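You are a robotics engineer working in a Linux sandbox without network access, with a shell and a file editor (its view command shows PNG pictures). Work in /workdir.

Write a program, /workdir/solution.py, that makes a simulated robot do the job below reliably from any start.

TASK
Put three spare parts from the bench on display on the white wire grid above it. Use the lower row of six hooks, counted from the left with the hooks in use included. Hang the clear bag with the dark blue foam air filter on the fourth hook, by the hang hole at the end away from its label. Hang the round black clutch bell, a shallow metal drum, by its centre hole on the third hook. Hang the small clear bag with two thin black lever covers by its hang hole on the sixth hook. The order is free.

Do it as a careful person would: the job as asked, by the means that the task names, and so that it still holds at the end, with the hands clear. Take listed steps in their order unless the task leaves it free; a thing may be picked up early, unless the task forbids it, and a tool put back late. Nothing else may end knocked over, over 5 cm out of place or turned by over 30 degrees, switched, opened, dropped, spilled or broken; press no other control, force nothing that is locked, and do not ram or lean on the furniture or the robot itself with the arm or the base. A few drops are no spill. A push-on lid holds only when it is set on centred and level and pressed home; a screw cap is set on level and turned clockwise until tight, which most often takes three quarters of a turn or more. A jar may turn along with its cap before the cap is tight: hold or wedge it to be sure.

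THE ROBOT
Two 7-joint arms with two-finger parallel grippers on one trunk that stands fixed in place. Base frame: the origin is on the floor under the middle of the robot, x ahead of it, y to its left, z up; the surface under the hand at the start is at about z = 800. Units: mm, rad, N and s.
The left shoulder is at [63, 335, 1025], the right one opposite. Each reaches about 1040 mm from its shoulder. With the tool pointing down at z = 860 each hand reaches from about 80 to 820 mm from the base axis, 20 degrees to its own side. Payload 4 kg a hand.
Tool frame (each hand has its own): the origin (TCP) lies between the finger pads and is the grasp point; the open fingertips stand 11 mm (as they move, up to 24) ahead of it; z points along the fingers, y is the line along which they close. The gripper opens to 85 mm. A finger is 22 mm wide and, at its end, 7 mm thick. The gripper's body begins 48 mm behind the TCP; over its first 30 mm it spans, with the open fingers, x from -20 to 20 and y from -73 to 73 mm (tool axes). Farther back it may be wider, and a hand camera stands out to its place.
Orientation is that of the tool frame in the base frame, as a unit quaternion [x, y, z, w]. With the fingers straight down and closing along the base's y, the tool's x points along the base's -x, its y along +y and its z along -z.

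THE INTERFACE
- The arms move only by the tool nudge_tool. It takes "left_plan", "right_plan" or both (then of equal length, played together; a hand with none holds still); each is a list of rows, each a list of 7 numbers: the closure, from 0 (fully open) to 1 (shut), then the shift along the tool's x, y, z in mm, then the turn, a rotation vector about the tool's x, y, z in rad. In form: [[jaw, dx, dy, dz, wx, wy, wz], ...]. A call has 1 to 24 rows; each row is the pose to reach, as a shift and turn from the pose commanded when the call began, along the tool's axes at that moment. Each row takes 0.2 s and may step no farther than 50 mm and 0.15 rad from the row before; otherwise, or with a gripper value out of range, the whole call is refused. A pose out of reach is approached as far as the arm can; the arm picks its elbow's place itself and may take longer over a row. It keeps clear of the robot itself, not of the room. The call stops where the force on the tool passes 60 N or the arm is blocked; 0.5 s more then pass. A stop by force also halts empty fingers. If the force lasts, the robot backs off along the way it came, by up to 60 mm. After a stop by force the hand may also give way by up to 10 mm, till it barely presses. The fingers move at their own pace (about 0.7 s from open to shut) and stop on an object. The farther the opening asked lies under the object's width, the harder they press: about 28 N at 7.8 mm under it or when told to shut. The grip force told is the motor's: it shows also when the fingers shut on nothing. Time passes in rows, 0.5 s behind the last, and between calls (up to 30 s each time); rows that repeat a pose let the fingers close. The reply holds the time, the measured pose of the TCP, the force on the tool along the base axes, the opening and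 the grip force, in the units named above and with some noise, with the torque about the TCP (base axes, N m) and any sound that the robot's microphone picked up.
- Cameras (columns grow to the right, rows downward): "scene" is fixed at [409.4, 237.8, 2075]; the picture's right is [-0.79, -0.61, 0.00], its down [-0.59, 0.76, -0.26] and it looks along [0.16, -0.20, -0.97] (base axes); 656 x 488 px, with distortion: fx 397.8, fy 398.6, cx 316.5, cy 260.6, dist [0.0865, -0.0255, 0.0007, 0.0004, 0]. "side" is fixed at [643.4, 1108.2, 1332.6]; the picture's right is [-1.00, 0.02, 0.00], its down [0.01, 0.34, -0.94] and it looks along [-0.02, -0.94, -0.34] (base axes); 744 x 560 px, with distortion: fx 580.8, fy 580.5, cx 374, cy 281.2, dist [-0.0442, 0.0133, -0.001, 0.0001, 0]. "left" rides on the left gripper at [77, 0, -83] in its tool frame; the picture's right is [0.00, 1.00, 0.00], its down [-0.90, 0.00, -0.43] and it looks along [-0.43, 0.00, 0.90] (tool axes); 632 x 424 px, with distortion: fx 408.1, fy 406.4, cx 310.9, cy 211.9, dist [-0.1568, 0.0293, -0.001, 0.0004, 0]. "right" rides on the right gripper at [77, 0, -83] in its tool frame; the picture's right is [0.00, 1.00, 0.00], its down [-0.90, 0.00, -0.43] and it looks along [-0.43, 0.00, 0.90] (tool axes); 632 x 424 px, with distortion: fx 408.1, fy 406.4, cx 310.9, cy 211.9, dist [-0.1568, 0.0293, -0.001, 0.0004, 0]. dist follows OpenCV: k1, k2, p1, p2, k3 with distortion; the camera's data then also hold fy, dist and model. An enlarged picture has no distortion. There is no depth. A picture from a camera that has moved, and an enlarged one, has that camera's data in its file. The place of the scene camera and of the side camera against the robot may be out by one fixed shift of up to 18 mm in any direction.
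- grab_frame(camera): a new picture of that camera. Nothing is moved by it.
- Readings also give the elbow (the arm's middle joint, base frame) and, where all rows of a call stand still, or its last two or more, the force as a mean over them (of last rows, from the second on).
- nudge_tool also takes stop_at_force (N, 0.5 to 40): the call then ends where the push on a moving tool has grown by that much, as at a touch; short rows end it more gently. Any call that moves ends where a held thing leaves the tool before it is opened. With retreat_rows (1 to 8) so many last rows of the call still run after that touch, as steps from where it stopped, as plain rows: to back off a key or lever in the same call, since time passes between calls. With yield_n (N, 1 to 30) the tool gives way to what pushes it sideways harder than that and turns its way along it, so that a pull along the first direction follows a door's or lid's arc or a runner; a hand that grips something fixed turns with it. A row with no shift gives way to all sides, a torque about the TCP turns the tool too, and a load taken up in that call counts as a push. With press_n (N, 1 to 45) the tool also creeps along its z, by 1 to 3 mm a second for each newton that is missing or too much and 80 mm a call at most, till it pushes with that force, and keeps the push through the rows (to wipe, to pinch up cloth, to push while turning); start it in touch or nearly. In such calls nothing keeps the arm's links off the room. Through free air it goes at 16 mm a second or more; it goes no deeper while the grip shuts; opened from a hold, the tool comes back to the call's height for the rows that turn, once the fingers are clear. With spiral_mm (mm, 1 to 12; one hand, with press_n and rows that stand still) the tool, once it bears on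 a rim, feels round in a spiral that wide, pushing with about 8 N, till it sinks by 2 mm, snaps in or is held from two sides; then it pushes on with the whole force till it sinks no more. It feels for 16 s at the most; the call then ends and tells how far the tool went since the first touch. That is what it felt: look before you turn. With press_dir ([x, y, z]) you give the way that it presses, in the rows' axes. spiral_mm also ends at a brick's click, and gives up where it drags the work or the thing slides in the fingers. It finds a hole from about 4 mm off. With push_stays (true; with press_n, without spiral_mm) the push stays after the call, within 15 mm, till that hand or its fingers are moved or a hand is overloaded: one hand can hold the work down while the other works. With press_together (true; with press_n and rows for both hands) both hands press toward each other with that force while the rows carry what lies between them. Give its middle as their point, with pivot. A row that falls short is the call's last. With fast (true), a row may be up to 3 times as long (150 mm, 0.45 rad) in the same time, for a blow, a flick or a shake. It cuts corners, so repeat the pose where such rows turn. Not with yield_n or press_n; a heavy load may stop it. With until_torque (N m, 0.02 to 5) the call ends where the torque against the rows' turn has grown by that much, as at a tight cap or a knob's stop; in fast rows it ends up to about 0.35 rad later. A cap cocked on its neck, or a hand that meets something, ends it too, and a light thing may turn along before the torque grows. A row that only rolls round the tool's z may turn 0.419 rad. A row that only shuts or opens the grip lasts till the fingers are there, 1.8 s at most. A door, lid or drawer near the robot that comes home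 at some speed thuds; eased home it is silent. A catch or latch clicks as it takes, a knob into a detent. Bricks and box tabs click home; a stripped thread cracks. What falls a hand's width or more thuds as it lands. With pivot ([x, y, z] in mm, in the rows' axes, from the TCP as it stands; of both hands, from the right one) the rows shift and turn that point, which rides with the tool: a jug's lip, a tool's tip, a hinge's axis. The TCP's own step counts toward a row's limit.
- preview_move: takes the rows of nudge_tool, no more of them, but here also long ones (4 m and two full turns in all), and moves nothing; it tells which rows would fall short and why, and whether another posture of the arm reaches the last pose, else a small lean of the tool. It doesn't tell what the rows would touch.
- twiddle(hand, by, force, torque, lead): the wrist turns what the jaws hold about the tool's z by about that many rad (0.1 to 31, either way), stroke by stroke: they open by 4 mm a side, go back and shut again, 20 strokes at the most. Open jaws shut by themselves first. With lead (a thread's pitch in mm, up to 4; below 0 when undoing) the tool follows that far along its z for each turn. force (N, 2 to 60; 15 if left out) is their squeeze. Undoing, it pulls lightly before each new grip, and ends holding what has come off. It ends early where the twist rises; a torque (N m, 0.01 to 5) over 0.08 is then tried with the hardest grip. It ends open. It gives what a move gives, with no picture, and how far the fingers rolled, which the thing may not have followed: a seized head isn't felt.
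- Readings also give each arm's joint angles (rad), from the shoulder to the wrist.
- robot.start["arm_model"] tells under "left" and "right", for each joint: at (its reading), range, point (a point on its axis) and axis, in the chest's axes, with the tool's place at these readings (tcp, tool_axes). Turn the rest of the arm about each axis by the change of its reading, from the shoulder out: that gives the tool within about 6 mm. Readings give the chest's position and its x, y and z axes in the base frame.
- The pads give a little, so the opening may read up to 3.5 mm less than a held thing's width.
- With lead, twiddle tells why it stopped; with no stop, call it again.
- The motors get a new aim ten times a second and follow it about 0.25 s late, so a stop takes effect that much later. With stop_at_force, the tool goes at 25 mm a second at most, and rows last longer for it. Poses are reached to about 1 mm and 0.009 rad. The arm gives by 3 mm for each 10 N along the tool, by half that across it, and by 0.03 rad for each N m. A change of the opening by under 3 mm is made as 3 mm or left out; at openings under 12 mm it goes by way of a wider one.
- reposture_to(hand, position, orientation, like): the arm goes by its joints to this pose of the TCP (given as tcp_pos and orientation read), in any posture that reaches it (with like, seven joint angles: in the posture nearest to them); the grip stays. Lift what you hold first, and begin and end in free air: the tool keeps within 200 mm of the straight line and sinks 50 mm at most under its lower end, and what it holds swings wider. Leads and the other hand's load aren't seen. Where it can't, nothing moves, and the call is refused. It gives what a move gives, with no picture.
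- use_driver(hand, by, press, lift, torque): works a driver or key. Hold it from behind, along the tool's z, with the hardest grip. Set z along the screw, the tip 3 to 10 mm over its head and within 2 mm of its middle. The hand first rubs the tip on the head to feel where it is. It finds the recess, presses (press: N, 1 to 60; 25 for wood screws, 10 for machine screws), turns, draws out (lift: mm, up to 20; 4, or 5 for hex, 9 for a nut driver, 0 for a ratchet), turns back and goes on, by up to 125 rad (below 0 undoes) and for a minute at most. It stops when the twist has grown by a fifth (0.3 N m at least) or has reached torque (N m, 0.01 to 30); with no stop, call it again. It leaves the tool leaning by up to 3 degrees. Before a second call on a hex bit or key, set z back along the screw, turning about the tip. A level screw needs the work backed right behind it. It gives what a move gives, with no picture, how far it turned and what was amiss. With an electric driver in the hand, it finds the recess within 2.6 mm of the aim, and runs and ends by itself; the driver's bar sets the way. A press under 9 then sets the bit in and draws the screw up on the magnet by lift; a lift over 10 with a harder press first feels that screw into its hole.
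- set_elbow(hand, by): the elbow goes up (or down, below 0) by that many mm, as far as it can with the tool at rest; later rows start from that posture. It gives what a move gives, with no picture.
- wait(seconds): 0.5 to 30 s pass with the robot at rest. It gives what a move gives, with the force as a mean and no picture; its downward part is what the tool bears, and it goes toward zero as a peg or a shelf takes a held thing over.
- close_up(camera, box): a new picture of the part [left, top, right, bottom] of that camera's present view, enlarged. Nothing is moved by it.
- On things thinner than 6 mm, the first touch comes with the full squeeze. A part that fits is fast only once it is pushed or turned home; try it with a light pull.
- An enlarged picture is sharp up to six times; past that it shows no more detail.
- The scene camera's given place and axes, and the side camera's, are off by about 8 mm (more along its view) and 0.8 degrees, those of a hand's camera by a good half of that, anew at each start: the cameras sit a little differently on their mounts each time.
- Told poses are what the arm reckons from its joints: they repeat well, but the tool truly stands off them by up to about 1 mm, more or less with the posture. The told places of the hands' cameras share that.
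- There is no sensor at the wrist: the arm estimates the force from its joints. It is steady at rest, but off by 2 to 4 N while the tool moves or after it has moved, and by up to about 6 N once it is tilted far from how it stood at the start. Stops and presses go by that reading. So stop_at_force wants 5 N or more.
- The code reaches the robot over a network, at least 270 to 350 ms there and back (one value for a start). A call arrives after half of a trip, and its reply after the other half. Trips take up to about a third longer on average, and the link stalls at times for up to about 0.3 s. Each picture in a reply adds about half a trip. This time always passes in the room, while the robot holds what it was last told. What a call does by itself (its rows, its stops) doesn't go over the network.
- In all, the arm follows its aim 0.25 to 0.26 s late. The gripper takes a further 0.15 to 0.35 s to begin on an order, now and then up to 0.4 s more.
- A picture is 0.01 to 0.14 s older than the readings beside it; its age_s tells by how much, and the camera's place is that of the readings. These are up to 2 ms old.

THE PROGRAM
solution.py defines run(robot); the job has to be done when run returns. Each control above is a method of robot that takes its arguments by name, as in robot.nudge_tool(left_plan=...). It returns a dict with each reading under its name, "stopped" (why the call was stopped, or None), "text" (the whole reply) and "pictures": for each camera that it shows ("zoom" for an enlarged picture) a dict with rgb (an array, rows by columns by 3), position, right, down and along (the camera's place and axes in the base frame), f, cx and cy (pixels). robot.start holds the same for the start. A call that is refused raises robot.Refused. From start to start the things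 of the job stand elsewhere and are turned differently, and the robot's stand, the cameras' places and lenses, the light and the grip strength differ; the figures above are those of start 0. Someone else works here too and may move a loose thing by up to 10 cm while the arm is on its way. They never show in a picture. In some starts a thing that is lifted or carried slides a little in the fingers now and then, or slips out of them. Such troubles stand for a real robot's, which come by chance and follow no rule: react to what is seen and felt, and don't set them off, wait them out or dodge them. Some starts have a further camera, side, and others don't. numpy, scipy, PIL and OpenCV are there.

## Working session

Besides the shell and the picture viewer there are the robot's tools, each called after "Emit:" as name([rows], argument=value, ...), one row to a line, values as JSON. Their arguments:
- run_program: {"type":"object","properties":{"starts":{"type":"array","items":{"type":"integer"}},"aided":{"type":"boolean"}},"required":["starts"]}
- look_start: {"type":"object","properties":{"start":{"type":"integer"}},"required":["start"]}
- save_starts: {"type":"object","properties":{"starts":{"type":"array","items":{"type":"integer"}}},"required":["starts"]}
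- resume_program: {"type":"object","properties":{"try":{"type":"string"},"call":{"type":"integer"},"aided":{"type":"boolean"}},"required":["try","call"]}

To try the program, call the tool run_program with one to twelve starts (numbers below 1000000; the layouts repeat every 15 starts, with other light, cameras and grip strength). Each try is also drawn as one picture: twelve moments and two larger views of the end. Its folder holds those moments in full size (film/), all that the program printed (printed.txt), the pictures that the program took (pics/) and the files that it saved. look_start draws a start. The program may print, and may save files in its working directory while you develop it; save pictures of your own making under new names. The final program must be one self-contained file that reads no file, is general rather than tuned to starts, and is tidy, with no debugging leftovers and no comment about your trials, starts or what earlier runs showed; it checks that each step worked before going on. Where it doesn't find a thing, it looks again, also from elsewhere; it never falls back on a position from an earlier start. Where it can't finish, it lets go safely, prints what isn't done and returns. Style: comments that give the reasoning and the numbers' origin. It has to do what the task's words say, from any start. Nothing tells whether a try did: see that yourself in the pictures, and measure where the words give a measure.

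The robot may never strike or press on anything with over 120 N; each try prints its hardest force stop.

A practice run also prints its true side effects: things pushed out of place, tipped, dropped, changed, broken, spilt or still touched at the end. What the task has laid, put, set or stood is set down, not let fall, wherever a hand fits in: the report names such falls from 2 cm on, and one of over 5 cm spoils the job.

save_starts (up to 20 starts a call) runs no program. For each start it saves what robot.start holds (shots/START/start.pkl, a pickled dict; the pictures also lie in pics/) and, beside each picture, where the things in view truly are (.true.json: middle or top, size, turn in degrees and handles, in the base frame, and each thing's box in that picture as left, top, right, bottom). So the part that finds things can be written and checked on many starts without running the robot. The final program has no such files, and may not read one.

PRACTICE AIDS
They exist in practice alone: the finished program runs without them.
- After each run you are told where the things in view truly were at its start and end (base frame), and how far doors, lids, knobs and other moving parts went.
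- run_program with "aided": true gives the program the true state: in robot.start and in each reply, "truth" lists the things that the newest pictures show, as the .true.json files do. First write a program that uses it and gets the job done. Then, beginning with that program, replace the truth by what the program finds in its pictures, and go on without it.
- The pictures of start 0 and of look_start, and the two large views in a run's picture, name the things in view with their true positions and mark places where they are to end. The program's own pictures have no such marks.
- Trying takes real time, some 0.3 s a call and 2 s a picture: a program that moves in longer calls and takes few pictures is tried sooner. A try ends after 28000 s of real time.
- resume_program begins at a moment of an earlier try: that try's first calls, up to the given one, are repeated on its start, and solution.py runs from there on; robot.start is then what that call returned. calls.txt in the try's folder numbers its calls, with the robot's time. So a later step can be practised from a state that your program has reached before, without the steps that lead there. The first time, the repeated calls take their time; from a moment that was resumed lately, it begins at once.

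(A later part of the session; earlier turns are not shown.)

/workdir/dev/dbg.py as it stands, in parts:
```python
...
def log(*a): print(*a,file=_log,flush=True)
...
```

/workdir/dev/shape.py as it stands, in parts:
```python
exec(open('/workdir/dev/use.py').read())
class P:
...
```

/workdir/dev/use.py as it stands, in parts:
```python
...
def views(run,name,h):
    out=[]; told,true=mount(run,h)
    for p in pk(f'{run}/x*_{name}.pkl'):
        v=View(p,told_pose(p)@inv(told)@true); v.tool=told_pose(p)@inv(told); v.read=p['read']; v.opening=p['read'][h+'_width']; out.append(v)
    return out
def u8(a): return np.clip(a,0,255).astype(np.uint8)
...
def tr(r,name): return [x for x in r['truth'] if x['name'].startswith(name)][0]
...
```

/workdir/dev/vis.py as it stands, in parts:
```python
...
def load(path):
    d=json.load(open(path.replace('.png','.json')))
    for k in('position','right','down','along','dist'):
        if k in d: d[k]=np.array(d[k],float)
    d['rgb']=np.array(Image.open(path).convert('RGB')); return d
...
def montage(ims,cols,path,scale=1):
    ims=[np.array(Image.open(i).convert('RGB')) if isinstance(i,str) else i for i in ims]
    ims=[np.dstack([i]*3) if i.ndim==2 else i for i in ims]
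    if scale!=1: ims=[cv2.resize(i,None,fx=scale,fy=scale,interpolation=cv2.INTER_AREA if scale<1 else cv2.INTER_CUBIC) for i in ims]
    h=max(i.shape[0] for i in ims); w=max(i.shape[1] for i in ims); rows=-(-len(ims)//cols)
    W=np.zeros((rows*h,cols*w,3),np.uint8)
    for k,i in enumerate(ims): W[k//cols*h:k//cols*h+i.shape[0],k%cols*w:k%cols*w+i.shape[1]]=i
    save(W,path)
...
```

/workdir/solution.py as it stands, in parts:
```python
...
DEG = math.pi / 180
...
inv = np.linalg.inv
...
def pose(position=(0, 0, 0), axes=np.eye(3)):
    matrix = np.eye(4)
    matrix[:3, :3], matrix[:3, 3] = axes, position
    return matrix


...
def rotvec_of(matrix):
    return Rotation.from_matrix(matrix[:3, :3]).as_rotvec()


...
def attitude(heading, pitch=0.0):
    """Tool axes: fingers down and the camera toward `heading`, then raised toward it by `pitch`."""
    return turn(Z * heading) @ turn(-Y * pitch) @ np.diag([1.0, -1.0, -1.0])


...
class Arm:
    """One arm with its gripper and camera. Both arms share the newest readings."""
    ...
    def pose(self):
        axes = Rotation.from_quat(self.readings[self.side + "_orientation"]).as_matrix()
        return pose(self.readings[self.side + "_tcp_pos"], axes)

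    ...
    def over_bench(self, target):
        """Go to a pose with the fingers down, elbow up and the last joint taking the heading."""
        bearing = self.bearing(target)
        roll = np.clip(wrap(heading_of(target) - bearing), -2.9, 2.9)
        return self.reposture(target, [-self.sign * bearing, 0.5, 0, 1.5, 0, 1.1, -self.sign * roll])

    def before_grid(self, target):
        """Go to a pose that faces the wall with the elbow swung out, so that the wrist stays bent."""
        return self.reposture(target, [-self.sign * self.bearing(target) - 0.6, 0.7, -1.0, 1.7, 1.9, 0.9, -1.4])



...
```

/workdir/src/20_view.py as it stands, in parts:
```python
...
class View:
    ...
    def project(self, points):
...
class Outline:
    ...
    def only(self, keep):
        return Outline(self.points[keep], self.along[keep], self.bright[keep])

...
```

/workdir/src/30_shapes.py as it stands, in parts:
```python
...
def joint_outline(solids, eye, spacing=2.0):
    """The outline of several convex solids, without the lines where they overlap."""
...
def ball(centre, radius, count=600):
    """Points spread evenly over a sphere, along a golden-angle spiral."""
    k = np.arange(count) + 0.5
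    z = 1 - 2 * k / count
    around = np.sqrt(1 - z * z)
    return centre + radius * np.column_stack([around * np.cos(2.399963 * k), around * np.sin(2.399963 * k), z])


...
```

View /workdir/pics/holes.png

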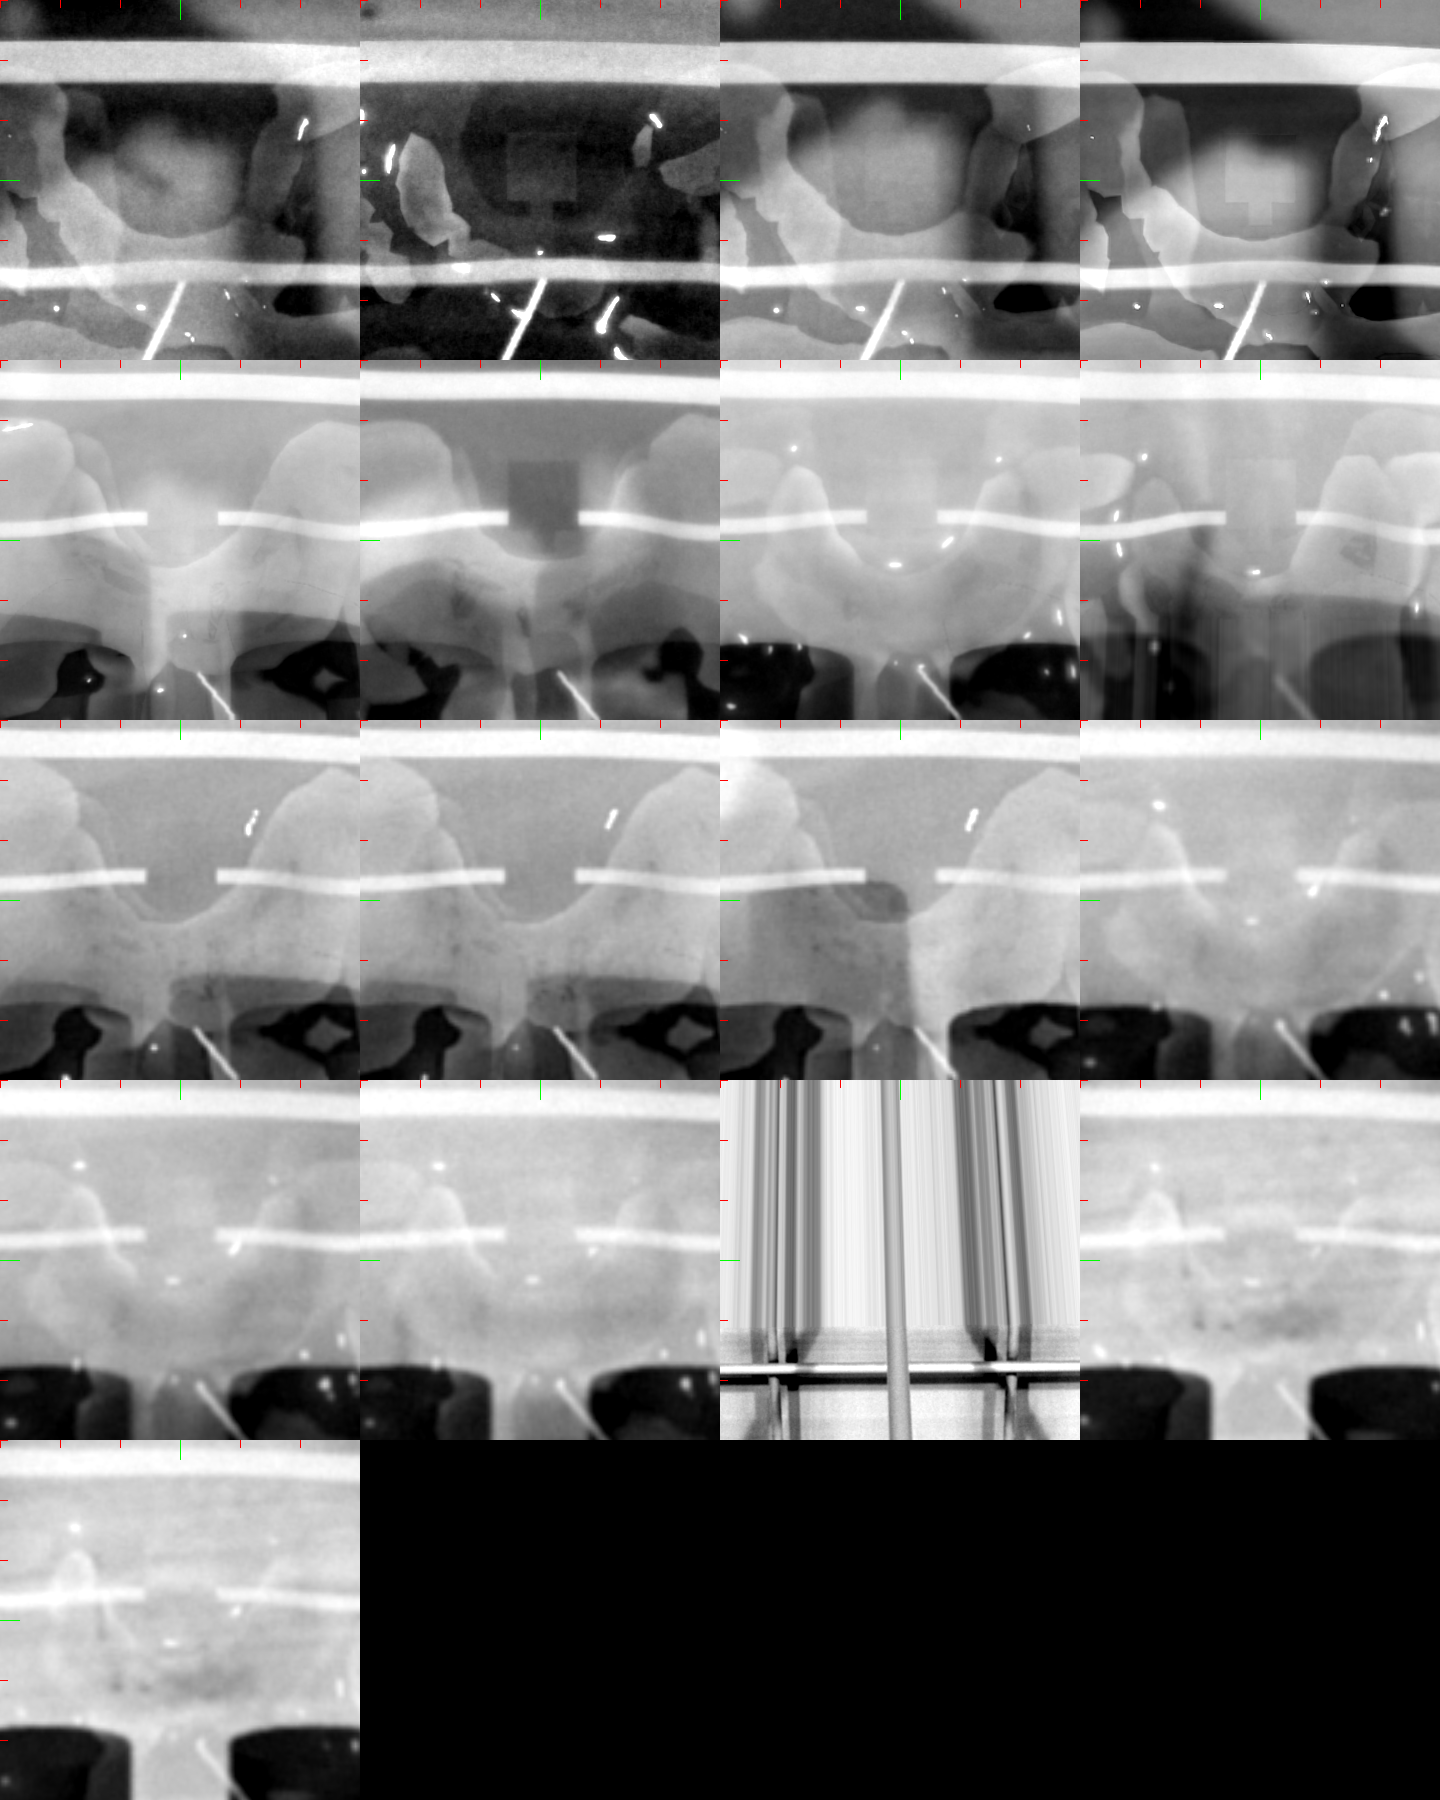

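```bash
cd /workdir && cat > /tmp/a.py <<'E'
exec(open('/workdir/dev/use.py').read())
for s in range(15):
    t=json.load(open(glob.glob(f'shots/{s}/pics/*scene*.true.json')[0])); t=t if isinstance(t,list) else t['things']
    g=lambda n:[x for x in t if n in x['name']]
    h=g('sixth')[0]['top']; b=g('spray')
    print(s,h,[(np.subtract(x['centre'],h),x['size']) for x in b],[(x['name'][:4],x['centre'][:2],x['yaw']+90) for x in t if x['name'][:3] in('air','lev','clu')])
print([(x['name'],x.get('centre',x.get('top')),x.get('size')) for x in t if 'hook' not in x['name']])
r='/workdir/runs/006_start3'
V=views(r,'wall_left','left')+views(r,'wall_right','right'); print([v.tool[:3,3] for v in V])
montage([u8(v.rgb) for v in V],3,'/workdir/pics/wall.png',.7)
E
python3 /tmp/a.py
```

```text
0 [980.0, -225.0, 1130.0] [] [('air ', [546.0, 310.0], 0.0), ('clut', [331.0, 458.0], 140.0), ('leve', [322.0, -79.0], -21.0)]
1 [980.0, -225.0, 1130.0] [] [('air ', [498.0, 310.0], 0.0), ('clut', [315.0, 276.0], 73.0), ('leve', [426.0, 17.0], -6.0)]
2 [1030.0, -175.0, 1130.0] [] [('air ', [625.0, 360.0], 0.0), ('clut', [401.0, 407.0], -25.0), ('leve', [371.0, 181.0], 80.0)]
3 [980.0, -275.0, 1130.0] [] [('air ', [624.0, 269.0], 183.0), ('clut', [305.0, 363.0], 253.0), ('leve', [383.0, 54.0], 9.0)]
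4 [980.0, -225.0, 1130.0] [] [('air ', [517.0, 310.0], 0.0), ('clut', [293.0, 363.0], 105.0), ('leve', [383.0, -109.0], 79.0)]
5 [980.0, -225.0, 1130.0] [] [('air ', [621.0, 330.0], 0.0), ('clut', [429.0, 431.0], 214.0), ('leve', [400.0, -109.0], 76.0)]
6 [1030.0, -275.0, 1130.0] [] [('air ', [623.0, 260.0], 0.0), ('clut', [486.0, 42.0], -76.0), ('leve', [421.0, -134.0], 176.0)]
7 [980.0, -225.0, 1130.0] [] [('air ', [532.0, 310.0], 0.0), ('clut', [340.0, 463.0], 135.0), ('leve', [350.0, -64.0], 38.0)]
8 [980.0, -175.0, 1130.0] [] [('air ', [520.0, 360.0], 0.0), ('clut', [312.0, 379.0], 161.0), ('leve', [430.0, 44.0], 259.0)]
9 [980.0, -275.0, 1130.0] [] [('air ', [526.0, 260.0], 0.0), ('clut', [380.0, 32.0], 254.0), ('leve', [316.0, -174.0], 259.0)]
10 [980.0, -275.0, 1130.0] [] [('air ', [521.0, 260.0], 0.0), ('clut', [329.0, 297.0], -2.0), ('leve', [297.0, -284.0], 77.0)]
11 [980.0, -225.0, 1130.0] [] [('air ', [524.0, 310.0], 0.0), ('clut', [317.0, 320.0], 43.0), ('leve', [353.0, 116.0], 57.0)]
12 [980.0, -175.0, 1130.0] [] [('air ', [531.0, 360.0], 0.0), ('clut', [379.0, 152.0], 7.0), ('leve', [436.0, -46.0], 75.0)]
13 [980.0, -225.0, 1130.0] [] [('air ', [583.0, 310.0], 0.0), ('clut', [312.0, 451.0], 161.0), ('leve', [356.0, -67.0], 75.0)]
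14 [980.0, -225.0, 1130.0] [] [('air ', [523.0, 310.0], 0.0), ('clut', [308.0, 345.0], -20.0), ('leve', [434.0, -38.0], 199.0)]
[('air filter pack', [523.0, 310.0, 808.0], [118.0, 220.0, 17.0]), ('clutch bell', [308.0, 345.0, 812.0], [88.0, 87.0, 24.0]), ('lever cover pack', [434.0, -38.0, 808.0], [100.0, 145.0, 16.0]), ('743 drive belt pack', [564.0, 161.0, 811.0], [87.0, 207.0, 22.0])]
[array([ 680.09,   98.81, 1199.6 ]), array([ 679.37,  249.48, 1200.46]), array([ 679.79,  400.9 , 1199.49]), array([ 678.53,  550.39, 1200.02]), array([ 679.95, -350.21, 1200.36]), array([ 680.66, -200.13, 1200.19]), array([ 681.1 ,  -49.5 , 1200.49])]
```

View /workdir/pics/wall.png

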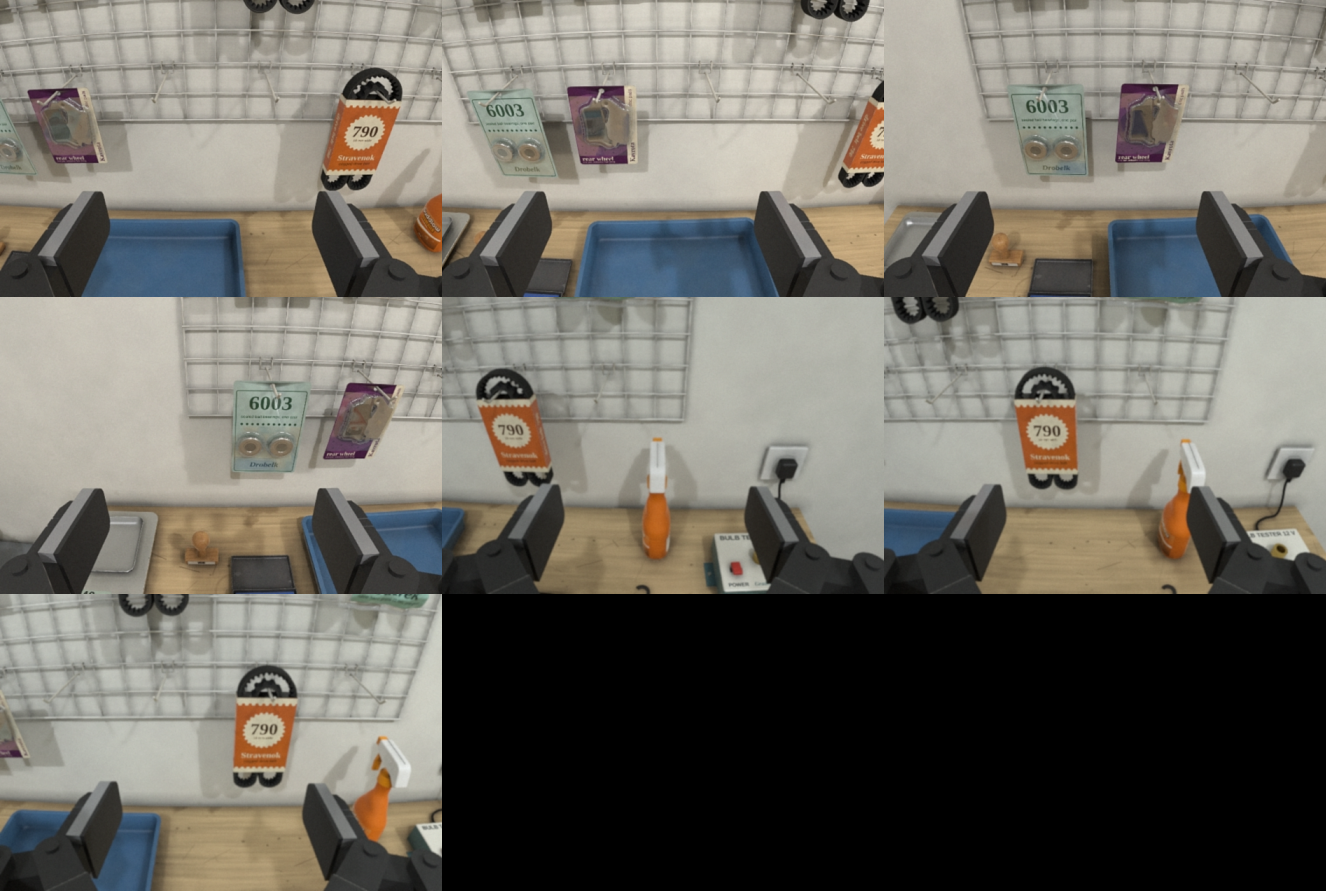

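```bash
cd /workdir && cat > src/40_hooks.py <<'E'
# ------------------------------------------------------------------ the hooks

# A hook as measured in close pictures. Its frame lies in the bend, with x along the level
# wire toward the wall. The stub rises to a small ball at TIP.
WIRE_RADIUS, WIRE_LENGTH = 1.7, 100.0
TIP = np.array([-9.55, 0.0, 9.2])
# The hooks sit on every third 50 mm mesh of the grid.
HOOK_PITCH = 150.0


class Hook:
    solids = [np.vstack([ball(0, WIRE_RADIUS), ball(WIRE_LENGTH * X, WIRE_RADIUS)]),
              np.vstack([ball(0, WIRE_RADIUS), ball(TIP, WIRE_RADIUS)]), ball(TIP, 1.85)]
    # Its borders are mostly darker than the wall, but brighter than the shadows on it.
    either_way = True

    def outline(self, eye):
        outline = joint_outline(self.solids, eye, spacing=0.7)
        return outline.only(outline.points[:, 0] < 35)


def creaminess(view, blur):
    """The hooks are as bright as the wall and the grid, but a little more yellow."""
    red, green, blue = cv2.split(cv2.GaussianBlur(view.rgb, (0, 0), blur) + 1)
    return np.log((red + green) / (2 * blue))


def wire_evidence(views, xs, ys, zs):
    """For each place, how much it looks like the bend of a hook, taken over all views."""
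    total, seen = np.zeros((2, len(zs), len(xs), len(ys)), np.float32)
    wire = np.arange(xs[0], xs[-1] + 90, xs[1] - xs[0])
    aside = round(5 / (ys[1] - ys[0]))
    for view in views:
        cream = creaminess(view, 1.0)
        for k, z in enumerate(zs):
            pixels = view.project(np.stack(np.meshgrid(wire, ys, [z], indexing="ij"), axis=-1)[:, :, 0])
            flat = cv2.remap(cream, pixels.astype(np.float32), None, cv2.INTER_LINEAR)
            # A wire is creamier than what lies 5 mm to either side. The cap keeps print from winning.
            ridge = flat - np.maximum(np.roll(flat, aside, axis=1), np.roll(flat, -aside, axis=1))
            sums = np.cumsum(np.clip(ridge, -0.01, 0.025), axis=0)
            inside = view.inside(pixels, 10)
            length = len(wire) - len(xs)
            both = inside[:-length] & inside[length:]
            total[k] += both * (sums[length:] - sums[:-length]) / length
            seen[k] += both
    return total / np.maximum(seen, 3)
E
cat > /tmp/a.py <<'E'
exec(open('/workdir/dev/use.py').read())
from scipy.ndimage import maximum_filter
ims=[]
for s in (0,3,6,8):
    r=f'/workdir/runs/006_start{s}'
    V=views(r,'wall_left','left')+views(r,'wall_right','right')
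    H=np.array([tr(V[0].read,n)['top'] for n in('third','fourth','sixth')])+[-49,0,-2.5]
    xs,ys,zs=np.arange(840,1100,5.),np.arange(-500,750,1.5),np.arange(1020,1260,2.)
    t=time.time(); E=wire_evidence(V,xs,ys,zs); print(s,time.time()-t,H[:,1],H[0])
    M=(maximum_filter(E,(11,15,15))==E)&(E>0.002); I=np.argwhere(M); I=I[np.argsort(-E[M])][:9]
    for k,i,j in I: print('   ',xs[i],ys[j],zs[k],round(E[k,i,j]*1000,1))
    ims.append(u8(E.max(1)[::-1,::-1]*12000))
montage(ims,1,'/workdir/pics/ev.png',1.5)
E
python3 /tmp/a.py
```

```text
0 2.689988136291504 [ 225.   75. -225.] [ 931.   225.  1127.5]
    950.0 -227.0 1128.0 16.0
    950.0 224.5 1128.0 15.9
    940.0 374.5 1126.0 15.0
    940.0 524.5 1126.0 14.6
    950.0 74.5 1128.0 12.4
    1010.0 515.5 1066.0 7.7
    905.0 415.0 1096.0 7.4
    975.0 518.5 1086.0 7.3
    895.0 -69.5 1126.0 7.0
3 2.5250422954559326 [ 175.   25. -275.] [ 931.   175.  1127.5]
    950.0 175.0 1128.0 17.8
    945.0 325.0 1128.0 17.6
    940.0 473.5 1128.0 15.8
    950.0 25.0 1128.0 13.9
    950.0 -275.0 1128.0 10.3
    840.0 248.5 1180.0 9.4
    870.0 308.5 1160.0 7.2
    840.0 398.5 1180.0 7.1
    975.0 454.0 1086.0 6.8
6 2.8387560844421387 [ 175.   25. -275.] [ 981.   175.  1127.5]
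    985.0 323.5 1128.0 14.4
    995.0 473.5 1126.0 11.9
    975.0 175.0 1128.0 11.7
    865.0 248.5 1180.0 9.7
    855.0 101.5 1180.0 8.7
    980.0 26.5 1126.0 8.5
    970.0 -275.0 1130.0 8.0
    855.0 410.5 1104.0 7.7
    840.0 347.5 1176.0 7.3
8 2.9565248489379883 [ 275.  125. -175.] [ 931.   275.  1127.5]
    940.0 424.0 1128.0 18.6
    950.0 274.0 1128.0 17.7
    950.0 124.0 1128.0 15.6
    950.0 -174.5 1128.0 14.3
    915.0 574.0 1128.0 10.8
    925.0 -255.5 1024.0 10.2
    840.0 217.0 1182.0 8.7
    860.0 388.0 1162.0 8.3
    890.0 248.5 1152.0 8.2
```

View /workdir/pics/ev.png

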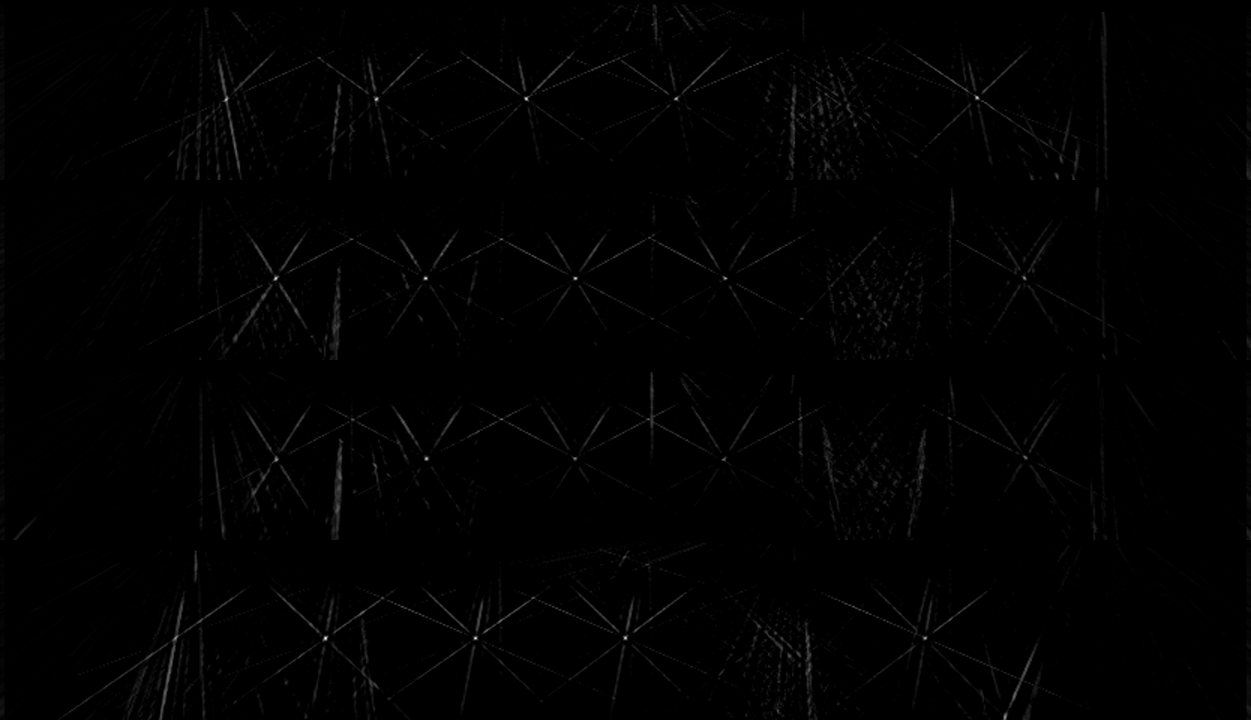

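```bash
cd /workdir && cat > dev/exp2.py <<'E'
def run(robot):
    rd=dict(robot.start); L=Arm(robot,'left',rd); R=Arm(robot,'right',rd)
    R.over_bench(pose([380,-480,1100],attitude(0)))
    A=attitude(0,65*DEG); T=pose([800,75,1100],A); L.before_grid(T); aim=[T]
    def go(ts,tag,**o):
        rows=[[0,*(inv(aim[0])@t)[:3,3].tolist(),*rotvec_of(inv(aim[0])@t).tolist()] for t in ts]
        r=robot.nudge_tool(left_plan=rows,**o); rd.update(r); aim[0]=ts[-1]
        log(tag,L.pose[:3,3]-ts[-1][:3,3],rotvec_of(inv(ts[-1])@L.pose)/DEG,r['left_joint angles'],r['stopped'])
        return r
    log(L.pose[:3,3]-T[:3,3])
    for i in range(5): go([aim[0]],'zero')
    for i in range(8): go([aim[0]@pose([0,0,.3])],'0.3')
    for i in range(8): go([aim[0]@pose([0,0,2])],'2')
    for i in range(6): go([aim[0]@pose([0,0,k]) for k in(1,2,3,4,4,4)],'4slow')
    for i in range(4): go([aim[0]@pose([0,0,-10])],'back'); go([aim[0]@pose([0,0,10])],'forth')
    T=pose([650,310,900],attitude(0)); L.over_bench(pose([650,310,1050],attitude(0))); aim[0]=pose([650,310,1050],attitude(0))
    go([pose([400,150,1050],attitude(0))@pose([250*(1-k/8),-160*(1-k/8),0]) for k in range(1,9)],'x')
    go([aim[0]@pose([0,0,k*40]) for k in range(1,6)],'down')
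    r=go([aim[0]@pose([0,0,k*10]) for k in range(1,6)],'touch',stop_at_force=6); log(r['text']); log(L.pose[:3,3]); aim[0]=L.pose
    go([aim[0]@pose([0,0,-20])],'up'); go([aim[0]@pose([0,0,-20])],'up')
E
cat src/*.py dev/dbg.py dev/exp2.py > solution.py
```

```text
(no output)
```

Emit:
run_program(starts=[0], aided=true)

```text
start 0: the program ran to its end; ended at 78 s after 43 calls; force stops 0; side effects: none; picture: runs/008_start0/film.png
truly, at the start (base frame, mm): air filter pack middle [546.0, 310.0, 808.0], turned -90.0 degrees; fourth lower bench hook top [980.0, 75.0, 1130.0], turned -90.0 degrees; clutch bell middle [331.0, 458.0, 812.0], turned 50.0 degrees; third lower bench hook top [980.0, 225.0, 1130.0], turned -90.0 degrees; lever cover pack middle [322.0, -79.0, 808.0], turned -111.0 degrees; sixth lower bench hook top [980.0, -225.0, 1130.0], turned -90.0 degrees
truly, at the end (base frame, mm): air filter pack middle [546.0, 310.0, 808.0], turned -90.0 degrees; fourth lower bench hook top [980.0, 75.0, 1130.0], turned -90.0 degrees; clutch bell middle [331.0, 458.0, 812.0], turned 50.0 degrees; third lower bench hook top [980.0, 225.0, 1130.0], turned -90.0 degrees; lever cover pack middle [322.0, -79.0, 808.0], turned -111.0 degrees; sixth lower bench hook top [980.0, -225.0, 1130.0], turned -90.0 degrees; plugs drawer middle [443.0, 150.0, 679.0], slid to 0.0 (shut 0.0, open 330.0); 743 drive belt pack middle [587.0, 161.0, 811.0], turned -83.0 degrees; front brake pad pack middle [557.0, 456.0, 805.0], turned -87.0 degrees; indicator bulb middle [650.0, -476.0, 832.0], turned 180.0 degrees; indicator bulb middle [650.0, -511.0, 832.0], turned 180.0 degrees; blackened bulb middle [650.0, -546.0, 832.0], turned 180.0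 degrees; microfibre cloth middle [690.0, -111.0, 805.0], its own corners [[679.0, -66.0, 808.0], [535.0, -234.0, 811.0], [822.0, -256.0, 804.0], [830.0, 30.0, 804.0]], 91% lying open; bulb rack middle [650.0, -530.0, 812.0], turned 180.0 degrees
truly, parts that move: plugs drawer slides from 0 (shut) to 330 (open) mm: 0 at the start, 0 to 0 on the way, 0 at the end
```

```bash
cd /workdir && cat $(ls -d runs/* | tail -1)/log.txt | cut -c1-420 | grep -v repo | head -70
```

```text
[-0.3  0.2 -0.4]
zero [-0.3  0.2 -0.1] [-0.06 -0.07  0.1 ] [0.082, 0.75, -0.789, 1.388, 1.824, 0.845, -1.655] None
zero [-0.3  0.2 -0.2] [-0.06 -0.16  0.1 ] [0.082, 0.75, -0.789, 1.388, 1.824, 0.845, -1.655] None
zero [-0.3  0.2 -0.2] [-0.06 -0.16  0.1 ] [0.082, 0.75, -0.789, 1.388, 1.824, 0.845, -1.655] None
zero [-0.3  0.2 -0.2] [-0.06 -0.16  0.1 ] [0.082, 0.75, -0.789, 1.388, 1.824, 0.845, -1.655] None
zero [-0.3  0.2 -0.2] [-0.06 -0.16  0.1 ] [0.082, 0.75, -0.789, 1.388, 1.824, 0.845, -1.655] None
0.3 [-0.57  0.2  -0.07] [-0.06 -0.16  0.1 ] [0.082, 0.75, -0.789, 1.388, 1.824, 0.845, -1.655] None
0.3 [ 0.46 -0.1   0.05] [-0.06 -0.16  0.1 ] [0.082, 0.754, -0.787, 1.382, 1.822, 0.845, -1.651] None
0.3 [0.18 0.   0.48] [-0.06 -0.16  0.1 ] [0.082, 0.752, -0.787, 1.382, 1.822, 0.845, -1.651] None
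0.3 [-0.09  0.    0.51] [-0.06 -0.16  0.1 ] [0.082, 0.752, -0.787, 1.382, 1.822, 0.845, -1.651] None
0.3 [-0.36  0.    0.63] [-0.06 -0.16  0.1 ] [0.082, 0.752, -0.787, 1.382, 1.822, 0.845, -1.651] None
0.3 [ 0.27  0.8  -0.64] [ 0.04 -0.16  0.16] [0.082, 0.756, -0.785, 1.382, 1.824, 0.843, -1.653] None
0.3 [-0.2   0.7  -0.31] [-0.06 -0.16  0.1 ] [0.08, 0.754, -0.787, 1.382, 1.824, 0.843, -1.653] None
0.3 [ 0.12 -0.2  -0.09] [-0.06 -0.16  0.1 ] [0.084, 0.757, -0.785, 1.379, 1.824, 0.843, -1.651] None
2 [-0.09  0.2  -0.04] [-0.06 -0.16  0.1 ] [0.084, 0.759, -0.785, 1.375, 1.824, 0.841, -1.649] None
2 [0.1 0.2 0.4] [-0.06 -0.16  0.1 ] [0.084, 0.764, -0.784, 1.37, 1.824, 0.84, -1.646] None
2 [-0.51 -0.3   0.15] [-0.06 -0.16  0.1 ] [0.086, 0.768, -0.782, 1.367, 1.826, 0.838, -1.646] None
2 [ 0.37  0.5  -0.  ] [-0.06 -0.16  0.1 ] [0.086, 0.771, -0.78, 1.36, 1.826, 0.834, -1.642] None
2 [-0.34  0.2  -0.16] [-0.06 -0.16  0.1 ] [0.087, 0.775, -0.778, 1.356, 1.827, 0.834, -1.642] None
2 [ 0.05 -0.1  -0.11] [-0.06 -0.16  0.1 ] [0.087, 0.78, -0.777, 1.347, 1.827, 0.833, -1.637] None
2 [-0.36 -0.4  -0.47] [-0.06 -0.16  0.1 ] [0.089, 0.784, -0.775, 1.344, 1.829, 0.831, -1.637] None
2 [ 0.22  0.2  -0.52] [-0.06 -0.16  0.1 ] [0.089, 0.789, -0.773, 1.339, 1.829, 0.827, -1.634] None
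4slow [-0.3  -0.1   0.27] [-0.06 -0.16  0.1 ] [0.091, 0.794, -0.771, 1.328, 1.829, 0.826, -1.628] None
4slow [-0.43  0.1   0.46] [-0.06 -0.16  0.1 ] [0.093, 0.803, -0.768, 1.318, 1.831, 0.82, -1.625] None
4slow [-0.45  0.   -0.25] [-0.06 -0.16  0.1 ] [0.094, 0.81, -0.766, 1.307, 1.833, 0.817, -1.62] None
4slow [-0.08  0.3   0.04] [-0.06 -0.16  0.1 ] [0.096, 0.819, -0.763, 1.295, 1.833, 0.813, -1.614] None
4slow [ 0.1  -0.1  -0.07] [-0.06 -0.16  0.1 ] [0.098, 0.827, -0.759, 1.283, 1.833, 0.808, -1.607] None
4slow [-0.23 -0.3   0.12] [-0.06 -0.16  0.1 ] [0.091, 0.843, -0.78, 1.271, 1.843, 0.819, -1.599] None
back [ 0.24  0.4  -0.51] [ 0.04 -0.16  0.16] [0.087, 0.822, -0.782, 1.3, 1.841, 0.824, -1.614] None
forth [-0.13 -0.4   0.42] [-0.06 -0.16  0.1 ] [0.093, 0.841, -0.777, 1.269, 1.84, 0.815, -1.597] None
back [ 0.04  0.   -0.01] [ 0.04 -0.07  0.16] [0.089, 0.82, -0.778, 1.3, 1.84, 0.824, -1.614] None
forth [0.07 0.1  0.72] [-0.12 -0.07  0.19] [0.094, 0.84, -0.771, 1.271, 1.84, 0.813, -1.599] None
back [-0.16  0.2  -0.01] [ 0.04 -0.16  0.16] [0.091, 0.817, -0.775, 1.302, 1.838, 0.82, -1.616] None
forth [0.27 0.   0.32] [ 0.04 -0.16  0.16] [0.096, 0.838, -0.768, 1.269, 1.836, 0.812, -1.599] None
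back [-0.06 -0.2  -0.11] [-0.06 -0.07  0.1 ] [0.093, 0.817, -0.77, 1.3, 1.836, 0.819, -1.616] None
forth [-0.03 -0.2  -0.08] [ 0.04 -0.16  0.16] [0.098, 0.836, -0.763, 1.272, 1.836, 0.81, -1.602] None
x [-0.3 -0.1  0.2] [ 0.34  0.23 -0.11] [0.684, 0.188, 0.239, 1.639, -0.04, 1.319, -0.442] None
down [-0.4  0.4 -0.4] [ 0.   -0.11 -0.11] [0.646, 0.459, 0.222, 2.005, -0.154, 0.695, -0.33] None
touch [-0.1  0.3 10.8] [ 0.    0.   -0.11] [0.623, 0.541, 0.192, 2.042, -0.183, 0.574, -0.305] stopped in row 5 (left hand): the force on the tool changed by as much as was asked; the commanded pose now lies on the row's line, as far along as the tool got
t: 76.1
left_tcp_pos: [399.9, 150.3, 810.8]
left_orientation: [1.0, 0.001, 0.0, 0.0]
left_ft_force: [-1.0, 0.1, 1.2]
left_moment: [-0.16, -0.15, 0.08]
left_width: 85.0
left_grip_force: 0.1
left_joint angles: [0.623, 0.541, 0.192, 2.042, -0.183, 0.574, -0.305]
left_elbow: [240.0, 207.1, 1384.9]
right_tcp_pos: [379.9, -480.0, 1100.1]
right_orientation: [1.0, 0.002, 0.002, -0.001]
right_ft_force: [1.2, -1.0, 0.7]
right_moment: [-0.06, 0.02, -0.03]
right_width: 85.0
right_grip_force: 0.2
right_joint angles: [-0.66, 0.105, -0.243, 1.578, 0.023, 1.459, 0.417]
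right_elbow: [90.1, -360.1, 1443.1]
left joints allow a turn about the tool's z of: [4.712, -3.665]
chest position: [0.3, -0.1, 1024.7]
chest axes: [[1.0, 0.0, 0.0], [0.0, 1.0, 0.0], [0.0, 0.0, 1.0]]
stopped in row 5 (left hand): the force on the tool changed by as much as was asked; the commanded pose now lies on the row's line, as far along as the tool got
[399.9 150.3 810.8]
up [ 0.1 -0.7 -0.1] [-0.11  0.23  0.11] [0.634, 0.496, 0.204, 2.028, -0.168, 0.63, -0.319] None
up [-0.1  0.  -0.4] [-0.11  0.11  0.11] [0.644, 0.454, 0.216, 2.009, -0.15, 0.691, -0.333] None
```

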